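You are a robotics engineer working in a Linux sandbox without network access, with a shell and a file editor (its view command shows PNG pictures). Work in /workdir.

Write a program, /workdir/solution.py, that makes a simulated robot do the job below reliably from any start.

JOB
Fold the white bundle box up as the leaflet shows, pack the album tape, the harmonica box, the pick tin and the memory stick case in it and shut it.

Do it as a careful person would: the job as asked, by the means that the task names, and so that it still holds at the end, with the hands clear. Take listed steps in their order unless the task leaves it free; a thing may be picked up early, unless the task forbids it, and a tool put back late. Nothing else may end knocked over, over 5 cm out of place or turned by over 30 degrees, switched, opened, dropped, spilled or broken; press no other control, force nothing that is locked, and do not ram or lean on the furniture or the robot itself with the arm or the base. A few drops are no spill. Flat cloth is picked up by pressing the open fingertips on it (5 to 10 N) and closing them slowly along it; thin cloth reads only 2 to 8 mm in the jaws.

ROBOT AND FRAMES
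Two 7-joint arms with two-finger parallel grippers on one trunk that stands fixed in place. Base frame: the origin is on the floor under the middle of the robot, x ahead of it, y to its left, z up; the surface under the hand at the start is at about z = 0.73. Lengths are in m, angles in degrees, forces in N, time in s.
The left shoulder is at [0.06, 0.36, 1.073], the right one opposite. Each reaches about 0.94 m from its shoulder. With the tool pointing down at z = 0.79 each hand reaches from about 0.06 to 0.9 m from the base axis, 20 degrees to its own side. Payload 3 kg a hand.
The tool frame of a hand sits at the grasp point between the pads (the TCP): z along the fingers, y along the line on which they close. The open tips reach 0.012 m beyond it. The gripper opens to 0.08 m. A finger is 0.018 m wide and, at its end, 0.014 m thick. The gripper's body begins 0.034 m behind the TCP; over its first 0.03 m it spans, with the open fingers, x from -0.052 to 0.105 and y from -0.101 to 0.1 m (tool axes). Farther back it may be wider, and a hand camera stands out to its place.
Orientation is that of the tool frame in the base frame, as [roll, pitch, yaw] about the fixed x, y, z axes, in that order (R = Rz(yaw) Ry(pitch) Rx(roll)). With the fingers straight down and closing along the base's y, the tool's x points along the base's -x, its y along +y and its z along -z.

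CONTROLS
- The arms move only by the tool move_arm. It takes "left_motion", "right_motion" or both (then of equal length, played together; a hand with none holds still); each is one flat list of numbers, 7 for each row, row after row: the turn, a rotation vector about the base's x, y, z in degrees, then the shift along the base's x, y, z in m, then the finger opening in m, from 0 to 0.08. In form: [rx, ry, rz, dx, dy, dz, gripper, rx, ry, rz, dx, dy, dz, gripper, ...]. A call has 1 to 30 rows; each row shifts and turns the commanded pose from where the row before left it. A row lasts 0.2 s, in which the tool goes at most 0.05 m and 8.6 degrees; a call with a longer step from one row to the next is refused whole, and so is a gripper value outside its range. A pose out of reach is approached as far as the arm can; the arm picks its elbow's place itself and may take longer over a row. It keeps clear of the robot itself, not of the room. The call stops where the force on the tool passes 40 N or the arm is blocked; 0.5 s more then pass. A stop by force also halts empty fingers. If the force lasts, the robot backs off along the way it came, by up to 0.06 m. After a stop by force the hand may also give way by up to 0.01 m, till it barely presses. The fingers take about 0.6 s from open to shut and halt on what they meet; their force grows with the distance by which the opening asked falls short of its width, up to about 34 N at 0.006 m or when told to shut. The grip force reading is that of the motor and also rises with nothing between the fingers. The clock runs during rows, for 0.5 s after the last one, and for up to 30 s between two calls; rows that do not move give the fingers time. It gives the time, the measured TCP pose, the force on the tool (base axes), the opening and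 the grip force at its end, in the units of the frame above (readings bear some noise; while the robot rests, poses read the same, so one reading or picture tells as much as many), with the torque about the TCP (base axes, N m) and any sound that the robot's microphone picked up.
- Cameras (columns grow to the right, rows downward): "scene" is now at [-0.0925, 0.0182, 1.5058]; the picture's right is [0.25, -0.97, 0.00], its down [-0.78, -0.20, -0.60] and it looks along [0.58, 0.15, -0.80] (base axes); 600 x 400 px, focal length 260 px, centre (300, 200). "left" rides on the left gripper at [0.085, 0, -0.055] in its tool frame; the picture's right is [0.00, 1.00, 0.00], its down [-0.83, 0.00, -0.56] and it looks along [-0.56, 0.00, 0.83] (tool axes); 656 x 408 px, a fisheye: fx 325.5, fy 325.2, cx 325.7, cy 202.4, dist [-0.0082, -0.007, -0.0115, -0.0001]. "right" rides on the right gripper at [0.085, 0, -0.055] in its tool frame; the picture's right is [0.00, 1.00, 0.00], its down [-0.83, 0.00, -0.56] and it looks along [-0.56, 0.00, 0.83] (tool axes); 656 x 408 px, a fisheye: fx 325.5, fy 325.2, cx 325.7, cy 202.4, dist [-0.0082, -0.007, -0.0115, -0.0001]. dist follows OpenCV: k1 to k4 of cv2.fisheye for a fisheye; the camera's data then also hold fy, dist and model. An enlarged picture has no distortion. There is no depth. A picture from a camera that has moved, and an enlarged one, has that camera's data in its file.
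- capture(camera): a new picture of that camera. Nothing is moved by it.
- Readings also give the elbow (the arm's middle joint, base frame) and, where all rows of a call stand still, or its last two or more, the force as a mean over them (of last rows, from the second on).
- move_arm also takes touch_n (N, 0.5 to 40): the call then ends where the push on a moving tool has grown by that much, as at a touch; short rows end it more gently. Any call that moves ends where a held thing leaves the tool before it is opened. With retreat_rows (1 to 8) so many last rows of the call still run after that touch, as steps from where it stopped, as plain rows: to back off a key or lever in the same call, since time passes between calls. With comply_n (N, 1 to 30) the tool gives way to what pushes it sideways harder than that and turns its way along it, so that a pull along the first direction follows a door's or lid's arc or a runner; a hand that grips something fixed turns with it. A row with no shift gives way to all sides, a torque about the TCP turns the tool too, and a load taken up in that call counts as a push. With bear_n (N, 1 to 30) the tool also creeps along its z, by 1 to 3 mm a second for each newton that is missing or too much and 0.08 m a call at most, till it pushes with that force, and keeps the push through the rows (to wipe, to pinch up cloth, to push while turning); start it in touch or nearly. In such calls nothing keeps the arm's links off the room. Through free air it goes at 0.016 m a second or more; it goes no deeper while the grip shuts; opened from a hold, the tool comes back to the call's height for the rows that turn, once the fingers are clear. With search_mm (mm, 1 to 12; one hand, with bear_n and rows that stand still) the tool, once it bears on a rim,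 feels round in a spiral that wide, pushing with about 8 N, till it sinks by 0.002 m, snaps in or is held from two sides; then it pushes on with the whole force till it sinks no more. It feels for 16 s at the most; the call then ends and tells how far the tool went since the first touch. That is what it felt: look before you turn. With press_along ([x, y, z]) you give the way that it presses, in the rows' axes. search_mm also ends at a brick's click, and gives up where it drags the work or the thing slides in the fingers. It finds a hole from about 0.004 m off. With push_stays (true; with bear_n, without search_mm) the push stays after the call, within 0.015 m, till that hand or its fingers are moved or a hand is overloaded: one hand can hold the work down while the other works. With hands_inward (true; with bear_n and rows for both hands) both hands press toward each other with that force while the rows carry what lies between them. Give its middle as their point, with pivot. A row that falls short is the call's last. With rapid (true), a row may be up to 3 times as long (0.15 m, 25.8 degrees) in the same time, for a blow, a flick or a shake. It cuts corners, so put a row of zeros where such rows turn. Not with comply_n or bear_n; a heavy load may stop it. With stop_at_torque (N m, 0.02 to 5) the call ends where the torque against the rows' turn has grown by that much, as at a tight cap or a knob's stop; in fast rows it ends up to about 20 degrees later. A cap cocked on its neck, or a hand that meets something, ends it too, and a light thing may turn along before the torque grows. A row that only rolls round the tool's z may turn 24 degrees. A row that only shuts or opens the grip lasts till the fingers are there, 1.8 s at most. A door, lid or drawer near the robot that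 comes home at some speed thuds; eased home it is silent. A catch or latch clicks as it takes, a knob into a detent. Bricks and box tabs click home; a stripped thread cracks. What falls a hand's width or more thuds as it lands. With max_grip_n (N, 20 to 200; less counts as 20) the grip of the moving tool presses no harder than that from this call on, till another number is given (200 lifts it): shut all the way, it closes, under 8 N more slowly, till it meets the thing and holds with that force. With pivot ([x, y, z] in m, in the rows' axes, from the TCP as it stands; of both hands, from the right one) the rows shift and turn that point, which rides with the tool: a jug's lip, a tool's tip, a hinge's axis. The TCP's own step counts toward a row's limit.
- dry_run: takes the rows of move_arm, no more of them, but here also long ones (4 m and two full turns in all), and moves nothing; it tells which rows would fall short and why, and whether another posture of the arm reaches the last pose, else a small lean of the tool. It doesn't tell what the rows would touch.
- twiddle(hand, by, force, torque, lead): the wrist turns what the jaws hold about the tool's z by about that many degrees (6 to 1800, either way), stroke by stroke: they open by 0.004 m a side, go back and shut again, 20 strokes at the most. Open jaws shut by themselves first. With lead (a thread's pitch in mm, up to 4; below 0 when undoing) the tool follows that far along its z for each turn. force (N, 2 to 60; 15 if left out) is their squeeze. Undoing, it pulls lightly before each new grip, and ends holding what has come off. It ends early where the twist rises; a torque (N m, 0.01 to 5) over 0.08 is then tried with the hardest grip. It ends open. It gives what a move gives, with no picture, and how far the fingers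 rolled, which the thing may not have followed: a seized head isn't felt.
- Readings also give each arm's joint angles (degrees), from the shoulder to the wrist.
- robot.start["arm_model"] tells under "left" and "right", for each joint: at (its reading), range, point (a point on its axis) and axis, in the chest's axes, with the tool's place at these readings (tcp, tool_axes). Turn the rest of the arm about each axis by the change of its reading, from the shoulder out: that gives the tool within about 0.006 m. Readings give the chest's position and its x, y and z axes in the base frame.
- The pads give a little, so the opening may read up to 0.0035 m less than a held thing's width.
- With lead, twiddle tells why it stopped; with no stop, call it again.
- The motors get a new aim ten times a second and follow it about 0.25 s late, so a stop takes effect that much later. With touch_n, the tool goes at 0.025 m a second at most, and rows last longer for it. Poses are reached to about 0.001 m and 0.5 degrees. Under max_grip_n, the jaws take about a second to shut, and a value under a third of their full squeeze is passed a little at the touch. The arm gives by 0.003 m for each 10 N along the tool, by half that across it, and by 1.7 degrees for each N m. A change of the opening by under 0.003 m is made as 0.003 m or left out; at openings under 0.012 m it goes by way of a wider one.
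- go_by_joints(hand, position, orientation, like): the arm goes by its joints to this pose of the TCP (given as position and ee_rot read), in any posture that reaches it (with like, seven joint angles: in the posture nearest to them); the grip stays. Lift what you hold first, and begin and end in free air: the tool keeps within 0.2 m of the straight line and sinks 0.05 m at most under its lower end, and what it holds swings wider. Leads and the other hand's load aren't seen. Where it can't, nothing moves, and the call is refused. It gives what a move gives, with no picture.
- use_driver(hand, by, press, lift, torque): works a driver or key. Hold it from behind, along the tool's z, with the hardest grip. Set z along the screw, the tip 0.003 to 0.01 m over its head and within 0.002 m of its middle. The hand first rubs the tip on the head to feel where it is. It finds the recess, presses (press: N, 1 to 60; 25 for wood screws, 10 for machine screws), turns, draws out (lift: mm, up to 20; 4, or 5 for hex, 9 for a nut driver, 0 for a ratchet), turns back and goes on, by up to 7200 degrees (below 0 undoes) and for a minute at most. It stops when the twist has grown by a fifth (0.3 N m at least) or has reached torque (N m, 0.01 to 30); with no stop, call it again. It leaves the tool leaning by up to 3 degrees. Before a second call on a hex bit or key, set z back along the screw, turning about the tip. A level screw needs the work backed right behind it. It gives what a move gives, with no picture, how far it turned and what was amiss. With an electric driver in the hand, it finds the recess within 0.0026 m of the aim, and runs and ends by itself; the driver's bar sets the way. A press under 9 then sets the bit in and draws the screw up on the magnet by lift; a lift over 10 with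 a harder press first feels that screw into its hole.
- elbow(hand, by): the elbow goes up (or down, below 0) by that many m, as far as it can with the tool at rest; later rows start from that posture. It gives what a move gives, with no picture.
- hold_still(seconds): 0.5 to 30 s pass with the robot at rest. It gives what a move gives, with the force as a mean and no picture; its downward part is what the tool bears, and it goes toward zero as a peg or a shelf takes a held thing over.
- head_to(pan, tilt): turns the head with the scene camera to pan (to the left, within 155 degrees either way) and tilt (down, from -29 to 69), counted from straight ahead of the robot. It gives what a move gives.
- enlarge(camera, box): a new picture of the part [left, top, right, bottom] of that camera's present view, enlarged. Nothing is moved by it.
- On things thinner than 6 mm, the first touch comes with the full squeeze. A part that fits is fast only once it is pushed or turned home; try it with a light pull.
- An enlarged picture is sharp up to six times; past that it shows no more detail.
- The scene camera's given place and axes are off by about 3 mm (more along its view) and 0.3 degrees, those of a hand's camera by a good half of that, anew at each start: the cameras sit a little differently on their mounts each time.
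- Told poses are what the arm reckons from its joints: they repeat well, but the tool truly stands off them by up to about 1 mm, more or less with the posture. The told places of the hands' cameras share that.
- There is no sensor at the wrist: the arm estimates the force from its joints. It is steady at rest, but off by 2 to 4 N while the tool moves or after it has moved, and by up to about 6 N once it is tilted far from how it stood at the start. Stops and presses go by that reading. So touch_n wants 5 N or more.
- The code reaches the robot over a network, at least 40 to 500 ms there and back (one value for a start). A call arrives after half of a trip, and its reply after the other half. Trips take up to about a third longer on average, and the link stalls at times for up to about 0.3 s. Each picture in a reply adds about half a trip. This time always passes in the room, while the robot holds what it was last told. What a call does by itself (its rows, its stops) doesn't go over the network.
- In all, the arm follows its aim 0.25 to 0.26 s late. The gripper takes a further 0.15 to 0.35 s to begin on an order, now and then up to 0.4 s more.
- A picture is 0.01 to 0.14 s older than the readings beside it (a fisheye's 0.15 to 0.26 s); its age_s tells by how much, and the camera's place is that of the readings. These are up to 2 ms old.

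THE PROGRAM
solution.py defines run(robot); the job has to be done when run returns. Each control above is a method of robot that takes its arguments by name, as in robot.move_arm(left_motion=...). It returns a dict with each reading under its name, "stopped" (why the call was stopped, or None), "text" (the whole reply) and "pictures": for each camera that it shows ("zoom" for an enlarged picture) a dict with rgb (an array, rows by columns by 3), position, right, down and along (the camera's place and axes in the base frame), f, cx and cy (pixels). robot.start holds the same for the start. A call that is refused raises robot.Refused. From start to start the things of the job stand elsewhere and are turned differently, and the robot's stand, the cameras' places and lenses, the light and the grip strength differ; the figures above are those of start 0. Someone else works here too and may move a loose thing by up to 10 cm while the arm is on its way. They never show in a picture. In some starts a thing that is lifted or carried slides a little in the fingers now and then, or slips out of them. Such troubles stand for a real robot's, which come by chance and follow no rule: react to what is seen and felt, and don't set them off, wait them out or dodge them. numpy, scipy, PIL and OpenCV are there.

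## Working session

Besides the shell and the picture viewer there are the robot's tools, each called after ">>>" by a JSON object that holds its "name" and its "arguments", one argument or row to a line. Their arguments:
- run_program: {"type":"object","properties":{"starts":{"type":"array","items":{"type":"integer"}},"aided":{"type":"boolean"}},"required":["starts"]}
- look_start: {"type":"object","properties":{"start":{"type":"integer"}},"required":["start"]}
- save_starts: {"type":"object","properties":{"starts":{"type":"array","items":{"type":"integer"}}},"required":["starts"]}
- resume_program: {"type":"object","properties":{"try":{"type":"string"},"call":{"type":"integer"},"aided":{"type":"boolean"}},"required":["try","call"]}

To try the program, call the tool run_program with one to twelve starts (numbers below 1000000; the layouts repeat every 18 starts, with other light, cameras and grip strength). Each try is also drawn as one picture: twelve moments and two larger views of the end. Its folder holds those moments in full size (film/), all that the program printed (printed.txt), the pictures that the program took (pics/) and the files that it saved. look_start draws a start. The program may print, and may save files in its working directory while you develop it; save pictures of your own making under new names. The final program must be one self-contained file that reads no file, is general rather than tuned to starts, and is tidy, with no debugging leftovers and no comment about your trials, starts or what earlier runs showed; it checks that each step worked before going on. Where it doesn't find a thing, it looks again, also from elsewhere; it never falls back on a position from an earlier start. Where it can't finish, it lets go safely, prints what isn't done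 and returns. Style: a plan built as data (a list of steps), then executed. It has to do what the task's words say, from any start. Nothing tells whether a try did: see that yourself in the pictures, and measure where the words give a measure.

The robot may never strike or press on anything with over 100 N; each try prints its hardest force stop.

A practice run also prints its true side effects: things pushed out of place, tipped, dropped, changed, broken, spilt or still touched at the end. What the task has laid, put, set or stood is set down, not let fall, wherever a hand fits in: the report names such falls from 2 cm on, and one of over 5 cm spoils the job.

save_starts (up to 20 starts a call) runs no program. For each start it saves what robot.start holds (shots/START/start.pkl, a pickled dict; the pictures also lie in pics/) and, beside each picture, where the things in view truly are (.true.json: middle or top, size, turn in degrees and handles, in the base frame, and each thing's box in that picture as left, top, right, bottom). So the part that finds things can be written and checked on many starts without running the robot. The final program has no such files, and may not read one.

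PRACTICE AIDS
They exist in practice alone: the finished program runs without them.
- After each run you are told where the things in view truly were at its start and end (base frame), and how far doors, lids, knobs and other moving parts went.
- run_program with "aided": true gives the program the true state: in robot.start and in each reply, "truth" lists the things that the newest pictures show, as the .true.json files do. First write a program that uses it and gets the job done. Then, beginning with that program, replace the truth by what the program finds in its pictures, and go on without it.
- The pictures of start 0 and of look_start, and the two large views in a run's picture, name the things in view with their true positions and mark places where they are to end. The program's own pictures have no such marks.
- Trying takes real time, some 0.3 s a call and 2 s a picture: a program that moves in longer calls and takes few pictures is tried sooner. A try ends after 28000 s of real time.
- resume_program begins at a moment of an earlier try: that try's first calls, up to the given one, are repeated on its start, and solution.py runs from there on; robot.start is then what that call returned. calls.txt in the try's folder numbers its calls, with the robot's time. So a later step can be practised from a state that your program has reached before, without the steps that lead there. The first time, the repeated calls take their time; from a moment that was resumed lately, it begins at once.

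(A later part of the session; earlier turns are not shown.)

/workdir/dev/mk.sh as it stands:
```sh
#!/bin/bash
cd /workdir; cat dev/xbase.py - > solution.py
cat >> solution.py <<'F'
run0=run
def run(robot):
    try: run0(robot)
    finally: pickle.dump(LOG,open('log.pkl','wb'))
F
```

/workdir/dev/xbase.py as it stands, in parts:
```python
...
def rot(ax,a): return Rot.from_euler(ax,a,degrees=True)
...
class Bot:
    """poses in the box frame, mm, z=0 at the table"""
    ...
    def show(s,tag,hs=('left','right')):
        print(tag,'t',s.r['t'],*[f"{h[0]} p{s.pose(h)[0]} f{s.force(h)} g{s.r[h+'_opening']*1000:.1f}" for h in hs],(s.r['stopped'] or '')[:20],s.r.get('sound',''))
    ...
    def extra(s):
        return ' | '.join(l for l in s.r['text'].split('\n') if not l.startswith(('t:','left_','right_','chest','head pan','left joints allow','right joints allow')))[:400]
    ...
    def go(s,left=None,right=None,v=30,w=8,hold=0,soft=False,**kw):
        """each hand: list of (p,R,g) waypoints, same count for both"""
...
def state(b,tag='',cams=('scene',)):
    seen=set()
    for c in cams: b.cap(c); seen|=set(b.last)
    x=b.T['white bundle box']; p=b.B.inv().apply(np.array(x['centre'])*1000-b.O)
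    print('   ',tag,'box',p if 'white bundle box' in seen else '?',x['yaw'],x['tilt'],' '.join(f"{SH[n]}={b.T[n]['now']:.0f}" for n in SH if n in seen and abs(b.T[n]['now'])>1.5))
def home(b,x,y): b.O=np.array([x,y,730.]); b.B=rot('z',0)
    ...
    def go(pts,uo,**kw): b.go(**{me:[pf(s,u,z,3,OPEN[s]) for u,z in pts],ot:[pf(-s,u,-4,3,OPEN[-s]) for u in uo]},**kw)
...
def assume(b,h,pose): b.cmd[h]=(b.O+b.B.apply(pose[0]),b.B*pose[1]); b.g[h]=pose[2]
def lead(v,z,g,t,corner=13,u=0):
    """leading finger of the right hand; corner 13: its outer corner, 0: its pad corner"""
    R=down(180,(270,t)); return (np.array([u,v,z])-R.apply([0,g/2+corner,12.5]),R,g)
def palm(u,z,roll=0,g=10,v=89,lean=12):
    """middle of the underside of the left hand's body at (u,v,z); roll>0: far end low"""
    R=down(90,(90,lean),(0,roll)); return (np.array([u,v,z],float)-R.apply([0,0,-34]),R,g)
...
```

>>> {"name": "resume_program", "arguments": {
  "try": "056_start13",
  "call": 140,
  "aided": true
}}

```text
start 13: the program ran to its end; ended at 240 s after 21 calls; force stops 0; side effects: bundle back is still touched; bundle right back ear is still touched; bundle left back ear is still touched; picture: runs/057_start13/film.png
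truly, at the start (base frame, m): white bundle box middle [0.508, 0.153, 0.731], turned 32.0 degrees; album tape middle [0.606, -0.227, 0.773], turned -92.0 degrees; white bundle box inside top [0.507, 0.154, 0.733], turned 32.0 degrees; harmonica box middle [0.516, -0.224, 0.751], turned -92.0 degrees; pick tin middle [0.432, -0.172, 0.748], turned -92.0 degrees; memory stick case middle [0.43, -0.267, 0.747], turned -92.0 degrees; white bundle box right side middle [0.621, 0.222, 0.731], turned to 0.0 degrees (shut 90.0, open 0.0); white bundle box right back ear middle [0.562, 0.317, 0.731], turned to 0.0 degrees (shut 90.0, open 0.0); box leaflet middle [0.804, 0.138, 0.863], turned -90.0 degrees; white bundle box right front ear middle [0.68, 0.127, 0.731], turned to -0.0 degrees (shut 90.0, open 0.0); white bundle box back wall middle [0.449, 0.249, 0.731], turned to -0.0 degrees (shut 90.0, open 0.0); white bundle box front wall middle [0.567, 0.057, 0.731], turned to -0.0 degrees (shut 90.0, open 0.0); white bundle box wall top middle [0.582, 0.033, 0.731], turned to -0.0 degrees (shut 90.0, open 0.0); white bundle box right lid wing middle [0.495, 0.406, 0.731], turned to 0.0 degrees (shut 90.0, open 0.0); bundle goods board middle [0.511, -0.224, 0.742], turned -92.0 degrees; white bundle box inner wall middle [0.597, 0.009, 0.731], turned to -0.0 degrees (shut 90.0, open 0.0)
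truly, at the end (base frame, m): white bundle box middle [0.488, 0.142, 0.731], turned 1.0 degrees; album tape middle [0.606, -0.227, 0.773], turned -92.0 degrees; white bundle box inside top [0.488, 0.144, 0.733], turned 1.0 degrees; harmonica box middle [0.516, -0.224, 0.751], turned -92.0 degrees; pick tin middle [0.432, -0.172, 0.748], turned -92.0 degrees; memory stick case middle [0.43, -0.267, 0.747], turned -92.0 degrees; white bundle box back wall middle [0.487, 0.254, 0.731], turned to 0.1 degrees (shut 90.0, open 0.0); white bundle box inner wall middle [0.489, 0.049, 0.788], turned to 49.5 degrees (shut 90.0, open 0.0); white bundle box wall top middle [0.489, 0.025, 0.775], turned to 54.7 degrees (shut 90.0, open 0.0); white bundle box left back ear middle [0.409, 0.225, 0.757], turned to 88.1 degrees (shut 90.0, open 0.0); white bundle box right back ear middle [0.565, 0.227, 0.757], turned to 87.9 degrees (shut 90.0, open 0.0); white bundle box front wall middle [0.489, 0.04, 0.752], turned to 52.1 degrees (shut 90.0, open 0.0); white bundle box left front ear middle [0.412, 0.058, 0.757], turned to 89.2 degrees (shut 90.0, open 0.0); white bundle box right front ear middle [0.566, 0.059, 0.757], turned to 88.9 degrees (shut 90.0, open 0.0); white bundle box left side middle [0.381, 0.141, 0.757], turned to 89.7 degrees (shut 90.0, open 0.0); white bundle box right side middle [0.595, 0.143, 0.757], turned to 89.6 degrees (shut 90.0, open 0.0)
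truly, parts that move: white bundle box right side turns from 90 (shut) to 0 (open) degrees: 0 at the start, 0 to 90.4 on the way, 89.6 at the end; white bundle box right back ear turns from 90 (shut) to 0 (open) degrees: 0 at the start, 0 to 91.2 on the way, 87.9 at the end; white bundle box right front ear turns from 90 (shut) to 0 (open) degrees: -0 at the start, -0 to 109 on the way, 88.9 at the end; white bundle box back wall turns from 90 (shut) to 0 (open) degrees: -0 at the start, -0 to 2.2 on the way, 0.1 at the end; white bundle box front wall turns from 90 (shut) to 0 (open) degrees: -0 at the start, -0 to 91.2 on the way, 52.1 at the end; white bundle box wall top turns from 90 (shut) to 0 (open) degrees: -0 at the start, -0 to 97.9 on the way, 54.7 at the end; white bundle box right lid wing turns from 90 (shut) to 0 (open) degrees: 0 at the start, 0 to 0 on the way, 0 at the end; white bundle box inner wall turns from 90 (shut) to 0 (open) degrees: -0 at the start, -0 to 83 on the way, 49.5 at the end
(-57, 55, 36, 15, 0) t 219.7 l p[-2.6 82.  16.2] f[ 1.5  6.2 21.7] g29.9 r p[  1.2 -78.   65.7] f[ 0.1 -4.4  5.1] g35.7  
     box [-0.  -0.3  1. ] 1.0 0 ls=89 rs=89 lfe=108 rfe=108 lbe=90 rbe=89 fw=91 wt=56 iw=28

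(-48, 49, 43, 10, 0) t 221.5 l p[-2.6 82.  16.2] f[ 1.3  6.2 21.9] g29.9 r p[  0.6 -70.7  59.6] f[ 1.5 -1.8  5.1] g42.6  
     box [-0.  -0.3  1. ] 1.0 0 ls=89 rs=89 lfe=103 rfe=103 lbe=90 rbe=89 fw=91 wt=68 iw=28

(-51, 36, 40, 5, 0) t 223.6 l p[-2.6 82.  16.2] f[ 1.6  6.  21.9] g29.9 r p[  0.6 -70.5  49. ] f[-0.8 -1.5  5.6] g39.6  
     box [-0.  -0.3  1. ] 1.0 0 ls=90 rs=90 lfe=93 rfe=96 lbe=89 rbe=87 fw=91 wt=84 iw=32

(-56, 24, 34, 0, 0) t 225.7 l p[-2.6 81.9 16.2] f[ 1.7  5.6 21.6] g29.9 r p[  1.2 -72.   40.1] f[ 1.  -2.8  6.3] g34.0  
     box [-0.  -0.3  1. ] 1.0 0 ls=90 rs=90 lfe=93 rfe=93 lbe=86 rbe=86 fw=91 wt=97 iw=36

(-62, 14, 27, 0, 0) t 227.8 l p[-2.6 82.  16.2] f[ 1.7  5.7 21.4] g29.9 r p[  1.5 -75.7  30.9] f[ 0.  -7.1 10.1] g26.7  
     box [-0.  -0.3  1. ] 1.0 0 ls=90 rs=90 lfe=92 rfe=92 lbe=86 rbe=86 fw=91 wt=98 iw=54

(-72, 11, 16, 0, 0) t 229.7 l p[-2.6 82.  16.2] f[ 1.5  5.7 21.3] g29.9 r p[  1.3 -78.6  29.8] f[-1.8 -4.  12.2] g21.6  
     box [-0.  -0.3  1. ] 1.0 0 ls=90 rs=90 lfe=90 rfe=90 lbe=86 rbe=86 fw=89 wt=95 iw=65

(-79, 11, 7, 0, 0) t 231.3 l p[-2.6 82.  16.2] f[ 1.3  5.7 21.4] g29.9 r p[  1.3 -79.8  29.8] f[-1.6 -2.3 10.9] g19.3  
     box [-0.  -0.3  1. ] 1.0 0 ls=90 rs=90 lfe=90 rfe=90 lbe=86 rbe=86 fw=89 wt=88 iw=76

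(-81, 11, 3, 0, 0) t 233.0 l p[-2.6 82.  16.2] f[ 1.2  5.7 21.3] g29.9 r p[  1.3 -79.9  29.8] f[-1.5 -2.4 10.8] g19.1  
     box [-0.  -0.3  1. ] 1.0 0 ls=90 rs=90 lfe=90 rfe=90 lbe=86 rbe=86 fw=89 wt=86 iw=77

(-81, 7, 3, 0, 0) t 234.7 l p[-2.6 82.  16.2] f[ 1.9  5.6 20.9] g29.9 r p[  1.3 -79.8  29.8] f[-4.8 -5.3 19.6] g18.2  
     box [-0.  -0.3  1. ] 1.0 0 ls=90 rs=90 lfe=90 rfe=90 lbe=86 rbe=86 fw=90 wt=81 iw=83

    rel box [-0.  -0.3  1. ] 1.0 0 ls=90 rs=90 lfe=89 rfe=89 lbe=88 rbe=88 fw=52 wt=55 iw=50
```

```bash
cd /workdir; dev/mk.sh <<'E'
def run(robot):
    b=Bot(robot); home(b,483,140.5); b.g={'left':30,'right':30}
    assume(b,'left',palm(-1,43,0,30)); home(b,488,142.3); b.B=rot('z',.6); assume(b,'right',lead(-55.5,66,30,20))
    b.go(right=[lead(*w) for w in((-55,55,38,15,0),(-43,48,48,10,0),(-42,32,48,5,0),(-51,21,39,0,0))],v=4,w=5,hold=2,soft=True); b.show('a'); state(b,'',('right',))
    for w in((-60,15,29,0,0),(-68,13,18,0,0),(-78,13,8,0,0),(-81,14,3,0,0),(-81,10,3,0,0),(-81,7,3,0,0)):
        b.go(right=[lead(*w)],v=4,w=5,hold=2,soft=True); b.show(f'{w}'); state(b,'',('right',)); print(b.extra())
    b.go(right=[lead(-68,10,30,0,0)],hold=2,soft=True); b.go(right=[lead(-68,90,30,0,0)],hold=1,soft=True); state(b,'rel',('right',)); print(b.extra())
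E
```

```text
(no output)
```

>>> {"name": "resume_program", "arguments": {
  "try": "056_start13",
  "call": 140,
  "aided": true
}}

```text
start 13: the program ran to its end; ended at 237 s after 17 calls; force stops 0; side effects: bundle right back ear is still touched; bundle left back ear is still touched; picture: runs/058_start13/film.png
truly, at the start (base frame, m): white bundle box middle [0.508, 0.153, 0.731], turned 32.0 degrees; album tape middle [0.606, -0.227, 0.773], turned -92.0 degrees; white bundle box inside top [0.507, 0.154, 0.733], turned 32.0 degrees; harmonica box middle [0.516, -0.224, 0.751], turned -92.0 degrees; pick tin middle [0.432, -0.172, 0.748], turned -92.0 degrees; memory stick case middle [0.43, -0.267, 0.747], turned -92.0 degrees; white bundle box right side middle [0.621, 0.222, 0.731], turned to 0.0 degrees (shut 90.0, open 0.0); white bundle box right back ear middle [0.562, 0.317, 0.731], turned to 0.0 degrees (shut 90.0, open 0.0); box leaflet middle [0.804, 0.138, 0.863], turned -90.0 degrees; white bundle box right front ear middle [0.68, 0.127, 0.731], turned to -0.0 degrees (shut 90.0, open 0.0); white bundle box back wall middle [0.449, 0.249, 0.731], turned to -0.0 degrees (shut 90.0, open 0.0); white bundle box front wall middle [0.567, 0.057, 0.731], turned to -0.0 degrees (shut 90.0, open 0.0); white bundle box wall top middle [0.582, 0.033, 0.731], turned to -0.0 degrees (shut 90.0, open 0.0); white bundle box right lid wing middle [0.495, 0.406, 0.731], turned to 0.0 degrees (shut 90.0, open 0.0); bundle goods board middle [0.511, -0.224, 0.742], turned -92.0 degrees; white bundle box inner wall middle [0.597, 0.009, 0.731], turned to -0.0 degrees (shut 90.0, open 0.0)
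truly, at the end (base frame, m): white bundle box middle [0.489, 0.131, 0.731], turned 1.0 degrees; album tape middle [0.606, -0.227, 0.773], turned -92.0 degrees; white bundle box inside top [0.489, 0.133, 0.733], turned 1.0 degrees; harmonica box middle [0.516, -0.224, 0.751], turned -92.0 degrees; pick tin middle [0.432, -0.172, 0.748], turned -92.0 degrees; memory stick case middle [0.43, -0.267, 0.747], turned -92.0 degrees; white bundle box back wall middle [0.488, 0.244, 0.732], turned to 0.0 degrees (shut 90.0, open 0.0); white bundle box inner wall middle [0.489, 0.039, 0.786], turned to 54.2 degrees (shut 90.0, open 0.0); white bundle box wall top middle [0.49, 0.014, 0.775], turned to 54.6 degrees (shut 90.0, open 0.0); white bundle box left back ear middle [0.408, 0.216, 0.759], turned to 85.5 degrees (shut 90.0, open 0.0); white bundle box right back ear middle [0.568, 0.218, 0.759], turned to 84.3 degrees (shut 90.0, open 0.0); white bundle box front wall middle [0.489, 0.029, 0.752], turned to 51.8 degrees (shut 90.0, open 0.0); white bundle box left front ear middle [0.41, 0.047, 0.759], turned to 88.9 degrees (shut 90.0, open 0.0); white bundle box right front ear middle [0.569, 0.048, 0.759], turned to 88.5 degrees (shut 90.0, open 0.0); white bundle box lid middle [0.487, 0.351, 0.732], turned to -0.0 degrees (shut 90.0, open 0.0); white bundle box left side middle [0.38, 0.13, 0.757], turned to 85.5 degrees (shut 90.0, open 0.0)
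truly, parts that move: white bundle box right side turns from 90 (shut) to 0 (open) degrees: 0 at the start, 0 to 90.2 on the way, 88.8 at the end; white bundle box right back ear turns from 90 (shut) to 0 (open) degrees: 0 at the start, 0 to 88.8 on the way, 84.3 at the end; white bundle box right front ear turns from 90 (shut) to 0 (open) degrees: -0 at the start, -0 to 109 on the way, 88.5 at the end; white bundle box back wall turns from 90 (shut) to 0 (open) degrees: -0 at the start, -0 to 0.1 on the way, 0 at the end; white bundle box front wall turns from 90 (shut) to 0 (open) degrees: -0 at the start, -0 to 91.2 on the way, 51.8 at the end; white bundle box wall top turns from 90 (shut) to 0 (open) degrees: -0 at the start, -0 to 97.4 on the way, 54.6 at the end; white bundle box right lid wing turns from 90 (shut) to 0 (open) degrees: 0 at the start, 0 to 0 on the way, 0 at the end; white bundle box inner wall turns from 90 (shut) to 0 (open) degrees: -0 at the start, -0 to 94.3 on the way, 54.2 at the end
a t 222.2 l p[-3.2 82.2 16.8] f[2.  2.1 0.3] g30.1 r p[  1.  -68.8  37.3] f[2.2 0.8 2.1] g39.1 stopped in row 15 (r 
     box [0.  0.7 1. ] 1.0 0 ls=90 rs=90 lfe=92 rfe=92 lbe=86 rbe=86 fw=90 wt=96 iw=36
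(-60, 15, 29, 0, 0) t 224.4 l p[-3.  82.1 16.8] f[0.9 1.1 0.5] g30.1 r p[  0.6 -74.   28.5] f[-0.3  0.3  2.5] g29.7 stopped in row 5 (ri 
     box [0.  0.7 1. ] 1.0 0 ls=90 rs=90 lfe=91 rfe=91 lbe=86 rbe=86 fw=90 wt=97 iw=52
stopped in row 5 (right hand): the held thing left the tool; the commanded pose is now the measured one
(-68, 13, 18, 0, 0) t 226.3 l p[-3.  81.8 17.3] f[1.1 1.1 1.4] g30.1 r p[  0.6 -76.6  28.3] f[-2.5 -1.9  7.4] g22.1  
     box [0.  1.7 1. ] 1.0 0 ls=90 rs=90 lfe=90 rfe=90 lbe=86 rbe=86 fw=89 wt=95 iw=65

(-78, 13, 8, 0, 0) t 228.2 l p[-2.5 81.9 17.7] f[2.2 0.8 3.1] g30.1 r p[  0.5 -79.7  28.6] f[-0.4  2.9  5. ] g16.6  
     box [0.  1.7 1. ] 1.0 0 ls=89 rs=89 lfe=90 rfe=90 lbe=86 rbe=86 fw=89 wt=79 iw=88

(-81, 14, 3, 0, 0) t 229.9 l p[-2.6 81.9 17.7] f[2.1 0.7 3.2] g30.1 r p[  0.5 -79.9  28.7] f[-0.5  2.7  5. ] g16.3  
     box [0.  1.7 1. ] 1.0 0 ls=89 rs=89 lfe=90 rfe=90 lbe=86 rbe=86 fw=89 wt=78 iw=90

(-81, 10, 3, 0, 0) t 231.5 l p[-2.6 81.9 17.7] f[2.7 0.9 3.1] g30.1 r p[  0.5 -79.9  28.7] f[-4.4  0.1 11.9] g15.9  
     box [0.  1.7 1. ] 1.0 0 ls=89 rs=89 lfe=90 rfe=90 lbe=85 rbe=86 fw=90 wt=77 iw=92

(-81, 7, 3, 0, 0) t 233.4 l p[-2.8 81.9 17.7] f[2.9 0.9 3.1] g30.1 r p[  0.6 -79.8  28.6] f[-5.1 -0.2 19.9] g15.6  
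     box [0.  1.7 1. ] 1.0 0 ls=89 rs=89 lfe=90 rfe=90 lbe=85 rbe=86 fw=90 wt=75 iw=94

    rel box [  0.9 -11.3   1. ] 1.0 0 ls=86 lfe=89 rfe=88 lbe=86 rbe=84 fw=52 wt=55 iw=54
```

```bash
cd /workdir; ls; ls dev; ls runs | tail -20; cat dev/xbase.py
```

```text
dev
pics
runs
shots
solution.py
start0
chk.py
gaps.py
geo0.py
kin.py
lib.py
mk.sh
rect18.py
sheet.py
xbase.py
039_start13
040_start13
041_start13
042_start13
043_start13
044_start13
045_start13
046_start13
047_start13
048_start13
049_start13
050_start13
051_start13
052_start13
053_start13
054_start13
055_start13
056_start13
057_start13
058_start13
import numpy as np, pickle, time
from scipy.spatial.transform import Rotation as Rot, Slerp
np.set_printoptions(precision=1,suppress=True,linewidth=200)
DOWN=Rot.from_euler('xyz',[180,0,180],degrees=True)
def rot(ax,a): return Rot.from_euler(ax,a,degrees=True)
LOG=[]
class Bot:
    """poses in the box frame, mm, z=0 at the table"""
    def __init__(s,robot):
        s.robot=robot; s.r=robot.start; s.T={}; s.note(s.r)
        s.g={h:s.r[h+'_opening']*1000 for h in ('left','right')}
        s.O=np.array([0,0,730.]); s.B=rot('z',0)
        s.cmd={h:s.world(h) for h in s.g}
    def note(s,r):
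        if 'left_position' in r: s.r=r; LOG.append({k:r[k] for k in r if k.startswith(('left_','right_')) or k=='t'})
        for t in r.get('truth') or []: s.T[t['name'].replace('white bundle box ','')]=t
        s.last=[t['name'].replace('white bundle box ','') for t in r.get('truth') or []]
        return r
    def frame(s):
        b=s.T['white bundle box']; s.O=np.array([b['centre'][0]*1000,b['centre'][1]*1000,730.]); s.B=rot('z',b['yaw'])
    def world(s,h): return np.array(s.r[h+'_position'])*1000,Rot.from_euler('xyz',s.r[h+'_ee_rot'],degrees=True)
    def pose(s,h):
        p,R=s.world(h); return s.B.inv().apply(p-s.O),s.B.inv()*R
    def aim(s,h):
        p,R=s.cmd[h]; return s.B.inv().apply(p-s.O),s.B.inv()*R
    def sync(s,*hs):
        for h in hs: s.cmd[h]=s.world(h)
    def force(s,h): return s.B.inv().apply(s.r[h+'_force'])
    def show(s,tag,hs=('left','right')):
        print(tag,'t',s.r['t'],*[f"{h[0]} p{s.pose(h)[0]} f{s.force(h)} g{s.r[h+'_opening']*1000:.1f}" for h in hs],(s.r['stopped'] or '')[:20],s.r.get('sound',''))
    def ang(s,tag='',look=True):
        if look: s.note(s.robot.capture(camera='scene'))
        b=s.T['white bundle box']
        print('  ANG',tag,b['centre'],b['yaw'],b['tilt'],{''.join(w[0] for w in n.split())+('d' if n=='lid' else ''):s.T[n]['now'] for n in s.last if 'now' in s.T[n] and abs(s.T[n]['now'])>0.4})
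    def zoom(s,p=(0,0,20),half=200):
        c=s.robot.start['pictures'].get('scene') or s.robot.capture(camera='scene')['pictures']['scene']
        q=(s.O+s.B.apply(p))/1000-c['position']; z=q@c['along']
        x,y=c['cx']+c['f']*(q@c['right'])/z,c['cy']+c['f']*(q@c['down'])/z; w=c['f']*half/1000/z
        return s.note(s.robot.enlarge(camera='scene',box=[int(x-w),int(y-w*2/3),int(x+w),int(y+w*2/3)]))
    def extra(s):
        return ' | '.join(l for l in s.r['text'].split('\n') if not l.startswith(('t:','left_','right_','chest','head pan','left joints allow','right joints allow')))[:400]
    def cap(s,h):
        return s.note(s.robot.capture(camera=h))
    def go(s,left=None,right=None,v=30,w=8,hold=0,soft=False,**kw):
        """each hand: list of (p,R,g) waypoints, same count for both"""
        P={h:([x] if isinstance(x,tuple) else list(x)) for h,x in (('left',left),('right',right)) if x is not None}
        cur={h:s.aim(h) for h in P}; rows={h:[] for h in P}
        for k in range(max(len(x) for x in P.values())):
            seg={};n=1
            for h in P:
                p,R,g=P[h][min(k,len(P[h])-1)]
                p=cur[h][0] if p is None else np.array(p,float); R=cur[h][1] if R is None else R; g=s.g[h] if g is None else g
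                d=s.B.apply(p-cur[h][0]); rv=s.B.apply((R*cur[h][1].inv()).as_rotvec(degrees=True))
                n=max(n,int(np.ceil(np.linalg.norm(d)/v)),int(np.ceil(np.linalg.norm(rv)/w)))
                seg[h]=(rv,d,s.g[h],g); cur[h]=(p,R); n=max(n,int(np.ceil(abs(g-s.g[h])/22))); s.g[h]=g
            for h in P:
                rv,d,g0,g=seg[h]; m=max(1,min(n,int(abs(g-g0)/4))); rows[h]+=[list(rv/n)+list(d/n/1000)+[min(.08,max(0,(g0+(g-g0)*np.ceil((i+1)*m/n)/m)/1000))] for i in range(n)]
        for h in P: rows[h]+=[[0]*6+[s.g[h]/1000]]*hold
        N=len(rows[h]); m=-(-N//30); 
        for c in np.array_split(np.arange(N),m):
            s.note(s.robot.move_arm(**{h+'_motion':[float(x) for i in c for x in rows[h][i]] for h in P},**kw))
            if s.r['stopped']:
                if 'touch_n' not in kw and not soft: print('STOP',s.r['stopped'][:90]); s.sync('left','right'); s.show('stop'); s.ang('stop'); raise SystemExit
                s.sync(*P); return s.r
        for h in P:
            s.cmd[h]=(s.O+s.B.apply(cur[h][0]),s.B*cur[h][1])
            e=np.linalg.norm(s.cmd[h][0]-s.world(h)[0])
            if e>18: print('SHORT',h,round(e,1),s.extra()); s.sync(h)
        return s.r
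def down(cam,*leans):
    """fingers down, camera toward heading cam; each lean (heading, degrees) tips the wrist toward that heading"""
    R=rot('z',cam-180)*DOWN
    for d,a in leans: R=Rot.from_rotvec(a*np.array([-np.sin(np.radians(d)),np.cos(np.radians(d)),0]),degrees=True)*R
    return R
def tip(p,R,toward=None,g=0):
    """pose whose fingertip rim, on the side facing heading toward, is at p (height: lowest corner)"""
    half=np.array([9,13+g/2]); C=R.apply([[sx*half[0],sy*half[1],12.5] for sx in(-1,1) for sy in(-1,1)])
    o=R.apply([0,0,12.5])
    if toward is not None:
        d=np.array([np.cos(np.radians(toward)),np.sin(np.radians(toward)),0]); o=o+d*((C-o)@d).max()
    o[2]=C[:,2].min()
    return (np.array(p,float)-o,R,g)
SH={'left side':'ls','right side':'rs','left front ear':'lfe','right front ear':'rfe','left back ear':'lbe','right back ear':'rbe','front wall':'fw','wall top':'wt','inner wall':'iw','back wall':'bw','lid':'lid','left lid wing':'lw','right lid wing':'rw','lid flap':'flap'}
def state(b,tag='',cams=('scene',)):
    seen=set()
    for c in cams: b.cap(c); seen|=set(b.last)
    x=b.T['white bundle box']; p=b.B.inv().apply(np.array(x['centre'])*1000-b.O)
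    print('   ',tag,'box',p if 'white bundle box' in seen else '?',x['yaw'],x['tilt'],' '.join(f"{SH[n]}={b.T[n]['now']:.0f}" for n in SH if n in seen and abs(b.T[n]['now'])>1.5))
def home(b,x,y): b.O=np.array([x,y,730.]); b.B=rot('z',0)
def drag(b,dx,dy):
    R=b.B.inv()*down(180,(90,15)); d=b.B.inv().apply([dx,dy,0])*1.1
    b.go(left=[((0,30,150),R,0),tip((0,30,12),R)]); b.go(left=[tip((0,30,-.7),R)],v=2,hold=1)
    b.go(left=[tip(d+(0,30,-.7),R)],v=5); b.show('dragged',('left',))
    b.go(left=[tip(d+(0,30,150),R)]); state(b,'drag',('scene','left')); b.frame()
def pad(p,R,toward,g=80):
    """pose whose trailing finger's pad rim is at p (height: lowest corner), pushing toward that heading"""
    d=np.array([np.cos(np.radians(toward)),np.sin(np.radians(toward)),0]); s=-np.sign(R.apply([0,1,0])@d)
    o=R.apply([0,s*g/2,12.5]); o[2]=min(R.apply([sx*9,s*(g/2+w),12.5])[2] for sx in(-1,1) for w in(0,13))
    return (np.array(p,float)-o,R,g)
V=50
def far(c,z,t=3.5): return pad((157.5-c,V,z),down(270,(0,t)),180)
def near(c,z,t=4.5): return pad((-157.5+c,V,z),down(270,(180,t)),0,50)
def foot(c,z): return tip((108-c,V-10,z),down(180,(0,3)),180,50)
def carry(b,x,y):
    b.go(left=[far(0,150)],right=[((-170,-200,220),down(270),50),near(-8,150)])
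    b.go(left=[far(-8,150),far(-8,10)],right=[near(-8,150),near(-8,10)])
    b.go(left=[far(-8,-1)],right=[near(-8,-1)],v=2,hold=1); b.show('down')
    b.go(left=[far(2,-1)],right=[near(2,-1)],v=2,hold=1); b.show('clamp')
    b.O[:2]=(x,y); y0=b.T['white bundle box']['yaw']; O0=np.array(b.T['white bundle box']['centre'])*1000
    L=[];Rr=[];b.B=rot('z',0)
    for k in np.linspace(0,1,9)[1:]:
        Q=rot('z',y0*(1-k)); o=np.r_[(O0-b.O)[:2]*(1-k),0]
        for W,(p,R,g) in((L,far(2,-1)),(Rr,near(2,-1))): W.append((o+Q.apply(p),Q*R,g))
    b.go(left=L,right=Rr,v=6,hold=1); b.show('carried'); state(b,'',('left',))
def sd(a): return np.sin(np.radians(a))
def cd(a): return np.cos(np.radians(a))
def xf(s,u,z,t=4,g=80,v=15):
    """x face of hand on side s (+1 far, -1 near) at distance u from the middle"""
    return tip((s*u,v,z),down(180,(90-90*s,t)),90+90*s,g)
def both(b,pts,**kw):
    return b.go(left=[xf(1,*p) for p in pts],right=[xf(-1,*p) for p in pts],**kw)
CAM={1:270,-1:270}
def pf(s,u,z,t=3.5,g=80,v=V): return pad((s*u,v,z),down(CAM[s],(90-90*s,t)),90+90*s,g)
def arc(th,A,L=51,k=2.35):
    """commanded pad place for a side at th with force A along it"""
    P=5.2/k
    return (106.5+(L-A/k)*cd(th)-P*sd(th),(L-A/3.)*sd(th)+1.5*(1-cd(th))+P*cd(th)*min(1,th/13))
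HAND={1:'left',-1:'right'}; OPEN={1:80,-1:50}
def crack(b,s):
    me,ot=HAND[s],HAND[-s]
    def go(pts,uo,**kw): b.go(**{me:[pf(s,u,z,3,OPEN[s]) for u,z in pts],ot:[pf(-s,u,-4,3,OPEN[-s]) for u in uo]},**kw)
    go([(160,-2)],[160],v=3); go([(152.5,-2)],[152.5],v=2,hold=1); b.show('clamp')
    N=(b.force('left')[0]-b.force('right')[0])/2; e=(N-11)/1.17
    go([(152.5+e,14),(147+e,14)],[152.5,149.5],v=2,hold=1); b.show('buckle'); state(b,'',(me,))
    for u,z in((145,17),(143,20),(141,23)):
        go([(u+e,z)],[149.5],v=2,hold=1); b.show(f'{u},{z}'); state(b,'',(me,))
    go([(155,17),(166,8)],[155,162],v=4); state(b,'rel',(me,))
def crack(b,s):
    me,ot=HAND[s],HAND[-s]
    def go(u,z,uo=None,zo=0,**kw):
        W={me:[pf(s,u,z,3,OPEN[s])]}
        if uo: W[ot]=[pf(-s,uo,zo,1.5)]
        b.go(**W,**kw); return s*b.force(me)[0]
    go(165,4,165,4,v=5); go(163,-1.5,163,1,v=3); go(155,-1.5,155,1,v=2.5)
    u=149.5; N=go(u,-1.5,152,-7,v=2,hold=1); b.show('clamp'); c0=0; n0=15
    for z,n in((9,19),(15,20),(21,20),(26,19)):
        c=51-np.sqrt(51**2-(z+1)**2); u+=c0-c-(n-N)/1.8; c0=c
        N=go(u,z,v=2,hold=1); b.show(f'{u:.1f},{z}'); state(b,'',(me,))
    go(155,17,v=4); go(165,8,165,4,v=4); state(b,'rel',(me,))
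def sweep(th,N,d=9):
    if th<=95: return (106.5+51*cd(th)+1.5*sd(th)-N/2.1,1.5+51*sd(th)-1.5*cd(th)-d)
    return (106.5+42*cd(th)+(1.5-N/2.3)*sd(th),1.5+42*sd(th)-(1.5-N/2.8)*cd(th))
def press(b,h,u,v,R,P,g=80,up=90):
    b.go(**{h:[tip((u,v,up),R,None,g),tip((u,v,10),R,None,g)]}); b.go(**{h:[tip((u,v,3-P/3.),R,None,g)]},v=3,hold=1)
def earpose(s,e,ph,R,r=36,z=24,off=0):
    d=np.array([-s*sd(ph),e*cd(ph)]); n=np.array([-s*cd(ph),-e*sd(ph)])
    p=np.array([s*108,e*83.3])+r*d-(1.5+off)*n
    return tip((*p,z),R,np.degrees(np.arctan2(n[1],n[0])))
def ear(b,h,s,e,top,hold=0):
    R=down(180,(90*e,8)); a=earpose(s,e,0,R,off=22)
    b.go(**{h:[(a[0]+(0,0,60),R,0),a]})
    b.go(**{h:[earpose(s,e,ph,R) for ph in np.r_[np.arange(0,top-8,15),top]]},v=10,hold=hold); b.show('ear',(h,)); state(b,'',(h,))
    a=earpose(s,e,top,R,off=0)
    b.go(**{h:[earpose(s,e,top-25,R,z=35),earpose(s,e,top-55,R,z=50),earpose(s,e,top-70,R,z=65),earpose(s,e,top-70,R,z=85)]},v=20); state(b,'rel',(h,))

CAM[1]=90
def jaws(s,e,ui,uo,v,z,lean=12):
    R=down(180-90*e,(90*e,lean)); p,R,g=tip((s*(ui+uo)/2,e*v,z),R,-90*e,uo-ui); return p,R,g
def ear(b,h,s,e,last=84,hold=5):
    J=lambda *a: jaws(s,e,*a)
    b.go(**{h:[J(144,144,113,85),J(144,144,113,42)]})
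    b.go(**{h:[J(128,128,113,24),J(85,128,103,22),J(70,128,85,22),J(70,114,52,22),J(last,110,45,22)]},v=10,hold=hold); b.show('ear',(h,)); state(b,'',(h,))
    b.go(**{h:[J(66,126,55,22),J(64,126,95,22),J(64,126,105,85)]},v=20); state(b,'rel',(h,))
M={'left': {'at': [3.72, -2.23, 1.04, 133.48, 0.03, 48.74, 4.73], 'range': [[-164.0, 164.0], [-99.0, 99.0], [-164.0, 164.0], [6.0, 174.0], [-164.0, 164.0], [-33.0, 179.0], [-209.0, 119.0]], 'point': [[0.06, 0.36, 0.0], [0.06, 0.36, 0.0], [0.0477, 0.3608, 0.3158], [0.1299, 0.354, 0.319], [0.4718, 0.3256, 0.1278], [0.4718, 0.3256, 0.1278], [0.5595, 0.3184, 0.0208]], 'axis': [[0.0, 0.0, -1.0], [0.0648, 0.9979, 0.0], [0.0388, -0.0025, -0.9992], [0.0829, 0.9966, 0.0007], [-0.7493, 0.0619, 0.6593], [0.0826, 0.9966, 0.0003], [-0.0003, -0.0003, 1.0]], 'tcp': [0.5596, 0.3184, -0.0792], 'tool_axes': [[-1.0, 0.0001, -0.0003], [0.0001, 1.0, 0.0003], [0.0003, 0.0003, -1.0]]}, 'right': {'at': [16.31, -1.57, 7.95, 133.2, 0.38, 48.35, 24.12], 'range': [[-164.0, 164.0], [-99.0, 99.0], [-164.0, 164.0], [6.0, 174.0], [-164.0, 164.0], [-33.0, 179.0], [-209.0, 119.0]], 'point': [[0.06, -0.36, 0.0], [0.06, -0.36, 0.0], [0.0517, -0.3624, 0.3159], [0.1269, -0.3285, 0.3181], [0.4388, -0.1888, 0.1246], [0.4388, -0.1888, 0.1246], [0.5191, -0.1528, 0.0176]], 'axis': [[0.0, 0.0, 1.0], [-0.2809, 0.9598, 0.0], [-0.0263, -0.0077, 0.9996], [-0.4109, 0.9117, -0.0038], [0.6823, 0.3048, -0.6645], [-0.4068, 0.9135, 0.0012], [-0.0003, 0.0012, -1.0]], 'tcp': [0.5191, -0.1527, -0.0824], 'tool_axes': [[-1.0, 0.002, 0.0003], [0.002, 1.0, 0.0012], [-0.0003, 0.0012, -1.0]]}}
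CH=np.array([0,0,1073.1])
def rod(a,t):
    K=np.array([[0,-a[2],a[1]],[a[2],0,-a[0]],[-a[1],a[0],0]]); return np.eye(3)+np.sin(t)*K+(1-np.cos(t))*K@K
PT={h:np.array(M[h]['point'])*1000+CH for h in M}; AX={h:np.array(M[h]['axis'])/np.linalg.norm(M[h]['axis'],axis=1)[:,None] for h in M}
def fk(h,q):
    R=np.eye(3); t=np.zeros(3); P=[];A=[]
    for i in range(7):
        P.append(R@PT[h][i]+t); A.append(R@AX[h][i])
        Q=rod(AX[h][i],np.radians(q[i]-M[h]['at'][i])); t=t+R@(PT[h][i]-Q@PT[h][i]); R=R@Q
    return np.array(P),np.array(A),R@(np.array(M[h]['tcp'])*1000+CH)+t,R@np.array(M[h]['tool_axes']).T
def swivel(h,q):
    P,A,p,R=fk(h,q); w=P[5]-P[0]; w/=np.linalg.norm(w); e=P[3]-P[0]; e-=w*(e@w); up=np.array([0,0,1.])-w*w[2]; up/=np.linalg.norm(up)
    return np.degrees(np.arctan2(e@np.cross(up,w),e@up))   # + = elbow to the left
def ik(h,p,R,q0,sw=None,it=60):
    """nearest solution (least-norm steps); with sw the swivel is held"""
    q=np.array(q0,float); lo,hi=np.array(M[h]['range']).T
    for _ in range(it):
        P,A,t,Q=fk(h,q); e=np.r_[p-t,200*Rot.from_matrix(R@Q.T).as_rotvec()]
        J=np.vstack([np.cross(A,t-P).T,200*A.T])
        if sw is not None:
            s=swivel(h,q); J=np.vstack([J,[200*(swivel(h,q+np.eye(7)[i]*.01)-s)/.01 for i in range(7)]]); e=np.r_[e,200*np.radians(sw-s)]
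        n=np.linalg.norm(e)
        if n<.05: break
        q=np.clip(q+np.degrees(J.T@np.linalg.solve(J@J.T+30*np.eye(len(e)),e*min(1,60/n))),lo,hi)
    return q,n

def byj(b,h,pose,sw):
    p=b.O+b.B.apply(pose[0]); R=b.B*pose[1]; a=np.degrees(np.arctan2(p[1]-PT[h][0][1],p[0]-PT[h][0][0])); C=[]
    for j in(0,-120,80):
        q,n=ik(h,p,R.as_matrix(),[a,20,0,125,0,40,j],sw); C.append((n>1,-np.minimum(q-np.array(M[h]['range'])[:,0],np.array(M[h]['range'])[:,1]-q).min(),list(map(float,q))))
    q=min(C)[2]
    b.note(b.robot.go_by_joints(hand=h,position=list(map(float,p/1000)),orientation=list(map(float,R.as_euler('xyz',degrees=True))),like=q)); b.sync(h); print(h,np.array(q),b.r[h+'_joint angles'])
def jaws(s,e,ui,uo,v,z,inward=0,lean=12):
    R=down(180-90*e,(90*e,lean),(90+90*s,inward)); p,R,g=tip((s*(ui+uo)/2,e*v,z),R,-90*e,uo-ui); return p,R,g
def ear(b,h,s,e,last=84,hold=5):
    J=lambda *a: jaws(s,e,*a)
    b.go(**{h:[J(146,146,113,85,15),J(146,146,113,40,15)]})
    b.go(**{h:[J(128,128,113,26,10),J(85,128,103,22),J(70,128,85,22),J(70,114,52,22),J(last,110,45,22)]},v=10,w=4,hold=hold); b.show('ear',(h,)); state(b,'',(h,))
    b.go(**{h:[J(66,126,55,22),J(64,126,95,22),J(64,126,105,85)]},v=20); state(b,'rel',(h,))
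def press(b,h,u,v,R,P,g=80,up=90):
    b.go(**{h:[tip((u,v,up),R,None,g),tip((u,v,10),R,None,g)]}); z=3-P/3.; b.go(**{h:[tip((u,v,z),R,None,g)]},v=3,hold=1)
    e=P-b.force(h)[2]
    if abs(e)>3: b.go(**{h:[tip((u,v,z-e/2.6),R,None,g)]},v=3,hold=1)
def earp(s,e,ph,z=17,off=0,r=44,lean=12):
    k=np.clip((ph-70)/40,0,1); out=np.interp(ph,[60,120],[5,-5]); g=np.interp(ph,[60,120],[36,14])
    R=down(180-90*e,(90*e,lean),(90-90*s,out))
    u=108-r*sd(ph)+(1.5+off)*cd(ph)-13*k; v=83.3+r*cd(ph)+(1.5+off)*sd(ph)
    y=np.sign(R.apply([0,1,0])[0])*s; x=-1
    o=R.apply([x*9,y*g/2,12.5]); o[2]=R.apply([0,y*(g/2+6),12.5])[2]
    return (np.array([s*u,e*v,z])-o,R,g)
def ear(b,h,s,e,top=145,hold=5):
    E=lambda *a,**k: earp(s,e,*a,**k)
    b.go(**{h:[E(0,85,17),E(0,17,17)]})
    b.go(**{h:[E(ph) for ph in (0,20,40)]},v=7); b.show('ear',(h,)); state(b,'',(h,))
    b.go(**{h:[E(ph) for ph in (60,80,100,120,top)]},v=8,hold=hold); b.show('ear',(h,)); state(b,'',(h,))
    b.go(**{h:[E(120),E(100),E(80),E(75,30,6),E(75,85,12)]},v=20); state(b,'rel',(h,))
def fp(v,z,t=3,g=45,u=0): return pad((u,-v,z),down(180,(270,t)),90,g)
def assume(b,h,pose): b.cmd[h]=(b.O+b.B.apply(pose[0]),b.B*pose[1]); b.g[h]=pose[2]
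def lead(v,z,g,t,corner=13,u=0):
    """leading finger of the right hand; corner 13: its outer corner, 0: its pad corner"""
    R=down(180,(270,t)); return (np.array([u,v,z])-R.apply([0,g/2+corner,12.5]),R,g)
def palm(u,z,roll=0,g=10,v=89,lean=12):
    """middle of the underside of the left hand's body at (u,v,z); roll>0: far end low"""
    R=down(90,(90,lean),(0,roll)); return (np.array([u,v,z],float)-R.apply([0,0,-34]),R,g)
HL=down(90,(90,12)); HR=down(270,(270,12))
def trail(v,z,g,t,u=0):
    R=down(180,(270,t)); return (np.array([u,v,z])-R.apply([0,-g/2,12.5]),R,g)
def ear(b,h,s,e,top=160,hold=2):
    E=lambda *a,**k: earp(s,e,*a,**k)
    b.go(**{h:[E(0,85,17),E(0,17,17)]})
    b.go(**{h:[E(ph) for ph in (0,20,40,60,80,100,120,140,top)]},v=9,hold=hold); b.show('ear',(h,)); state(b,'',(h,))
    b.go(**{h:[E(140),E(115),E(90),E(80,30,6),E(80,85,12)]},v=25); state(b,'rel',(h,))
def palm_on(b):
    b.go(left=[palm(20,110,5),palm(20,72,5)])
    b.go(left=[palm(20,67,5),palm(10,62,5),palm(0,56,5),palm(-1,52,5)],v=4,hold=1); b.show('far'); state(b,'',('scene',))
    T=lambda u,z,g=0: tip((u,-45,z),HR,0,g)
    b.go(right=[tip((0,-50,8),HR,None,80),tip((0,-45,85),HR,None,60),T(-138,85),T(-138,38)])
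    b.go(right=[T(-108,42)],v=7); b.show('near')
    b.go(left=[palm(-1,50,2.5),palm(-1,43,0,30)],right=[T(-108,42),T(-120,42)],v=3,w=1.5,hold=1); b.show('level'); state(b,'',('scene','right'))
    b.go(right=[T(-125,90)])
```

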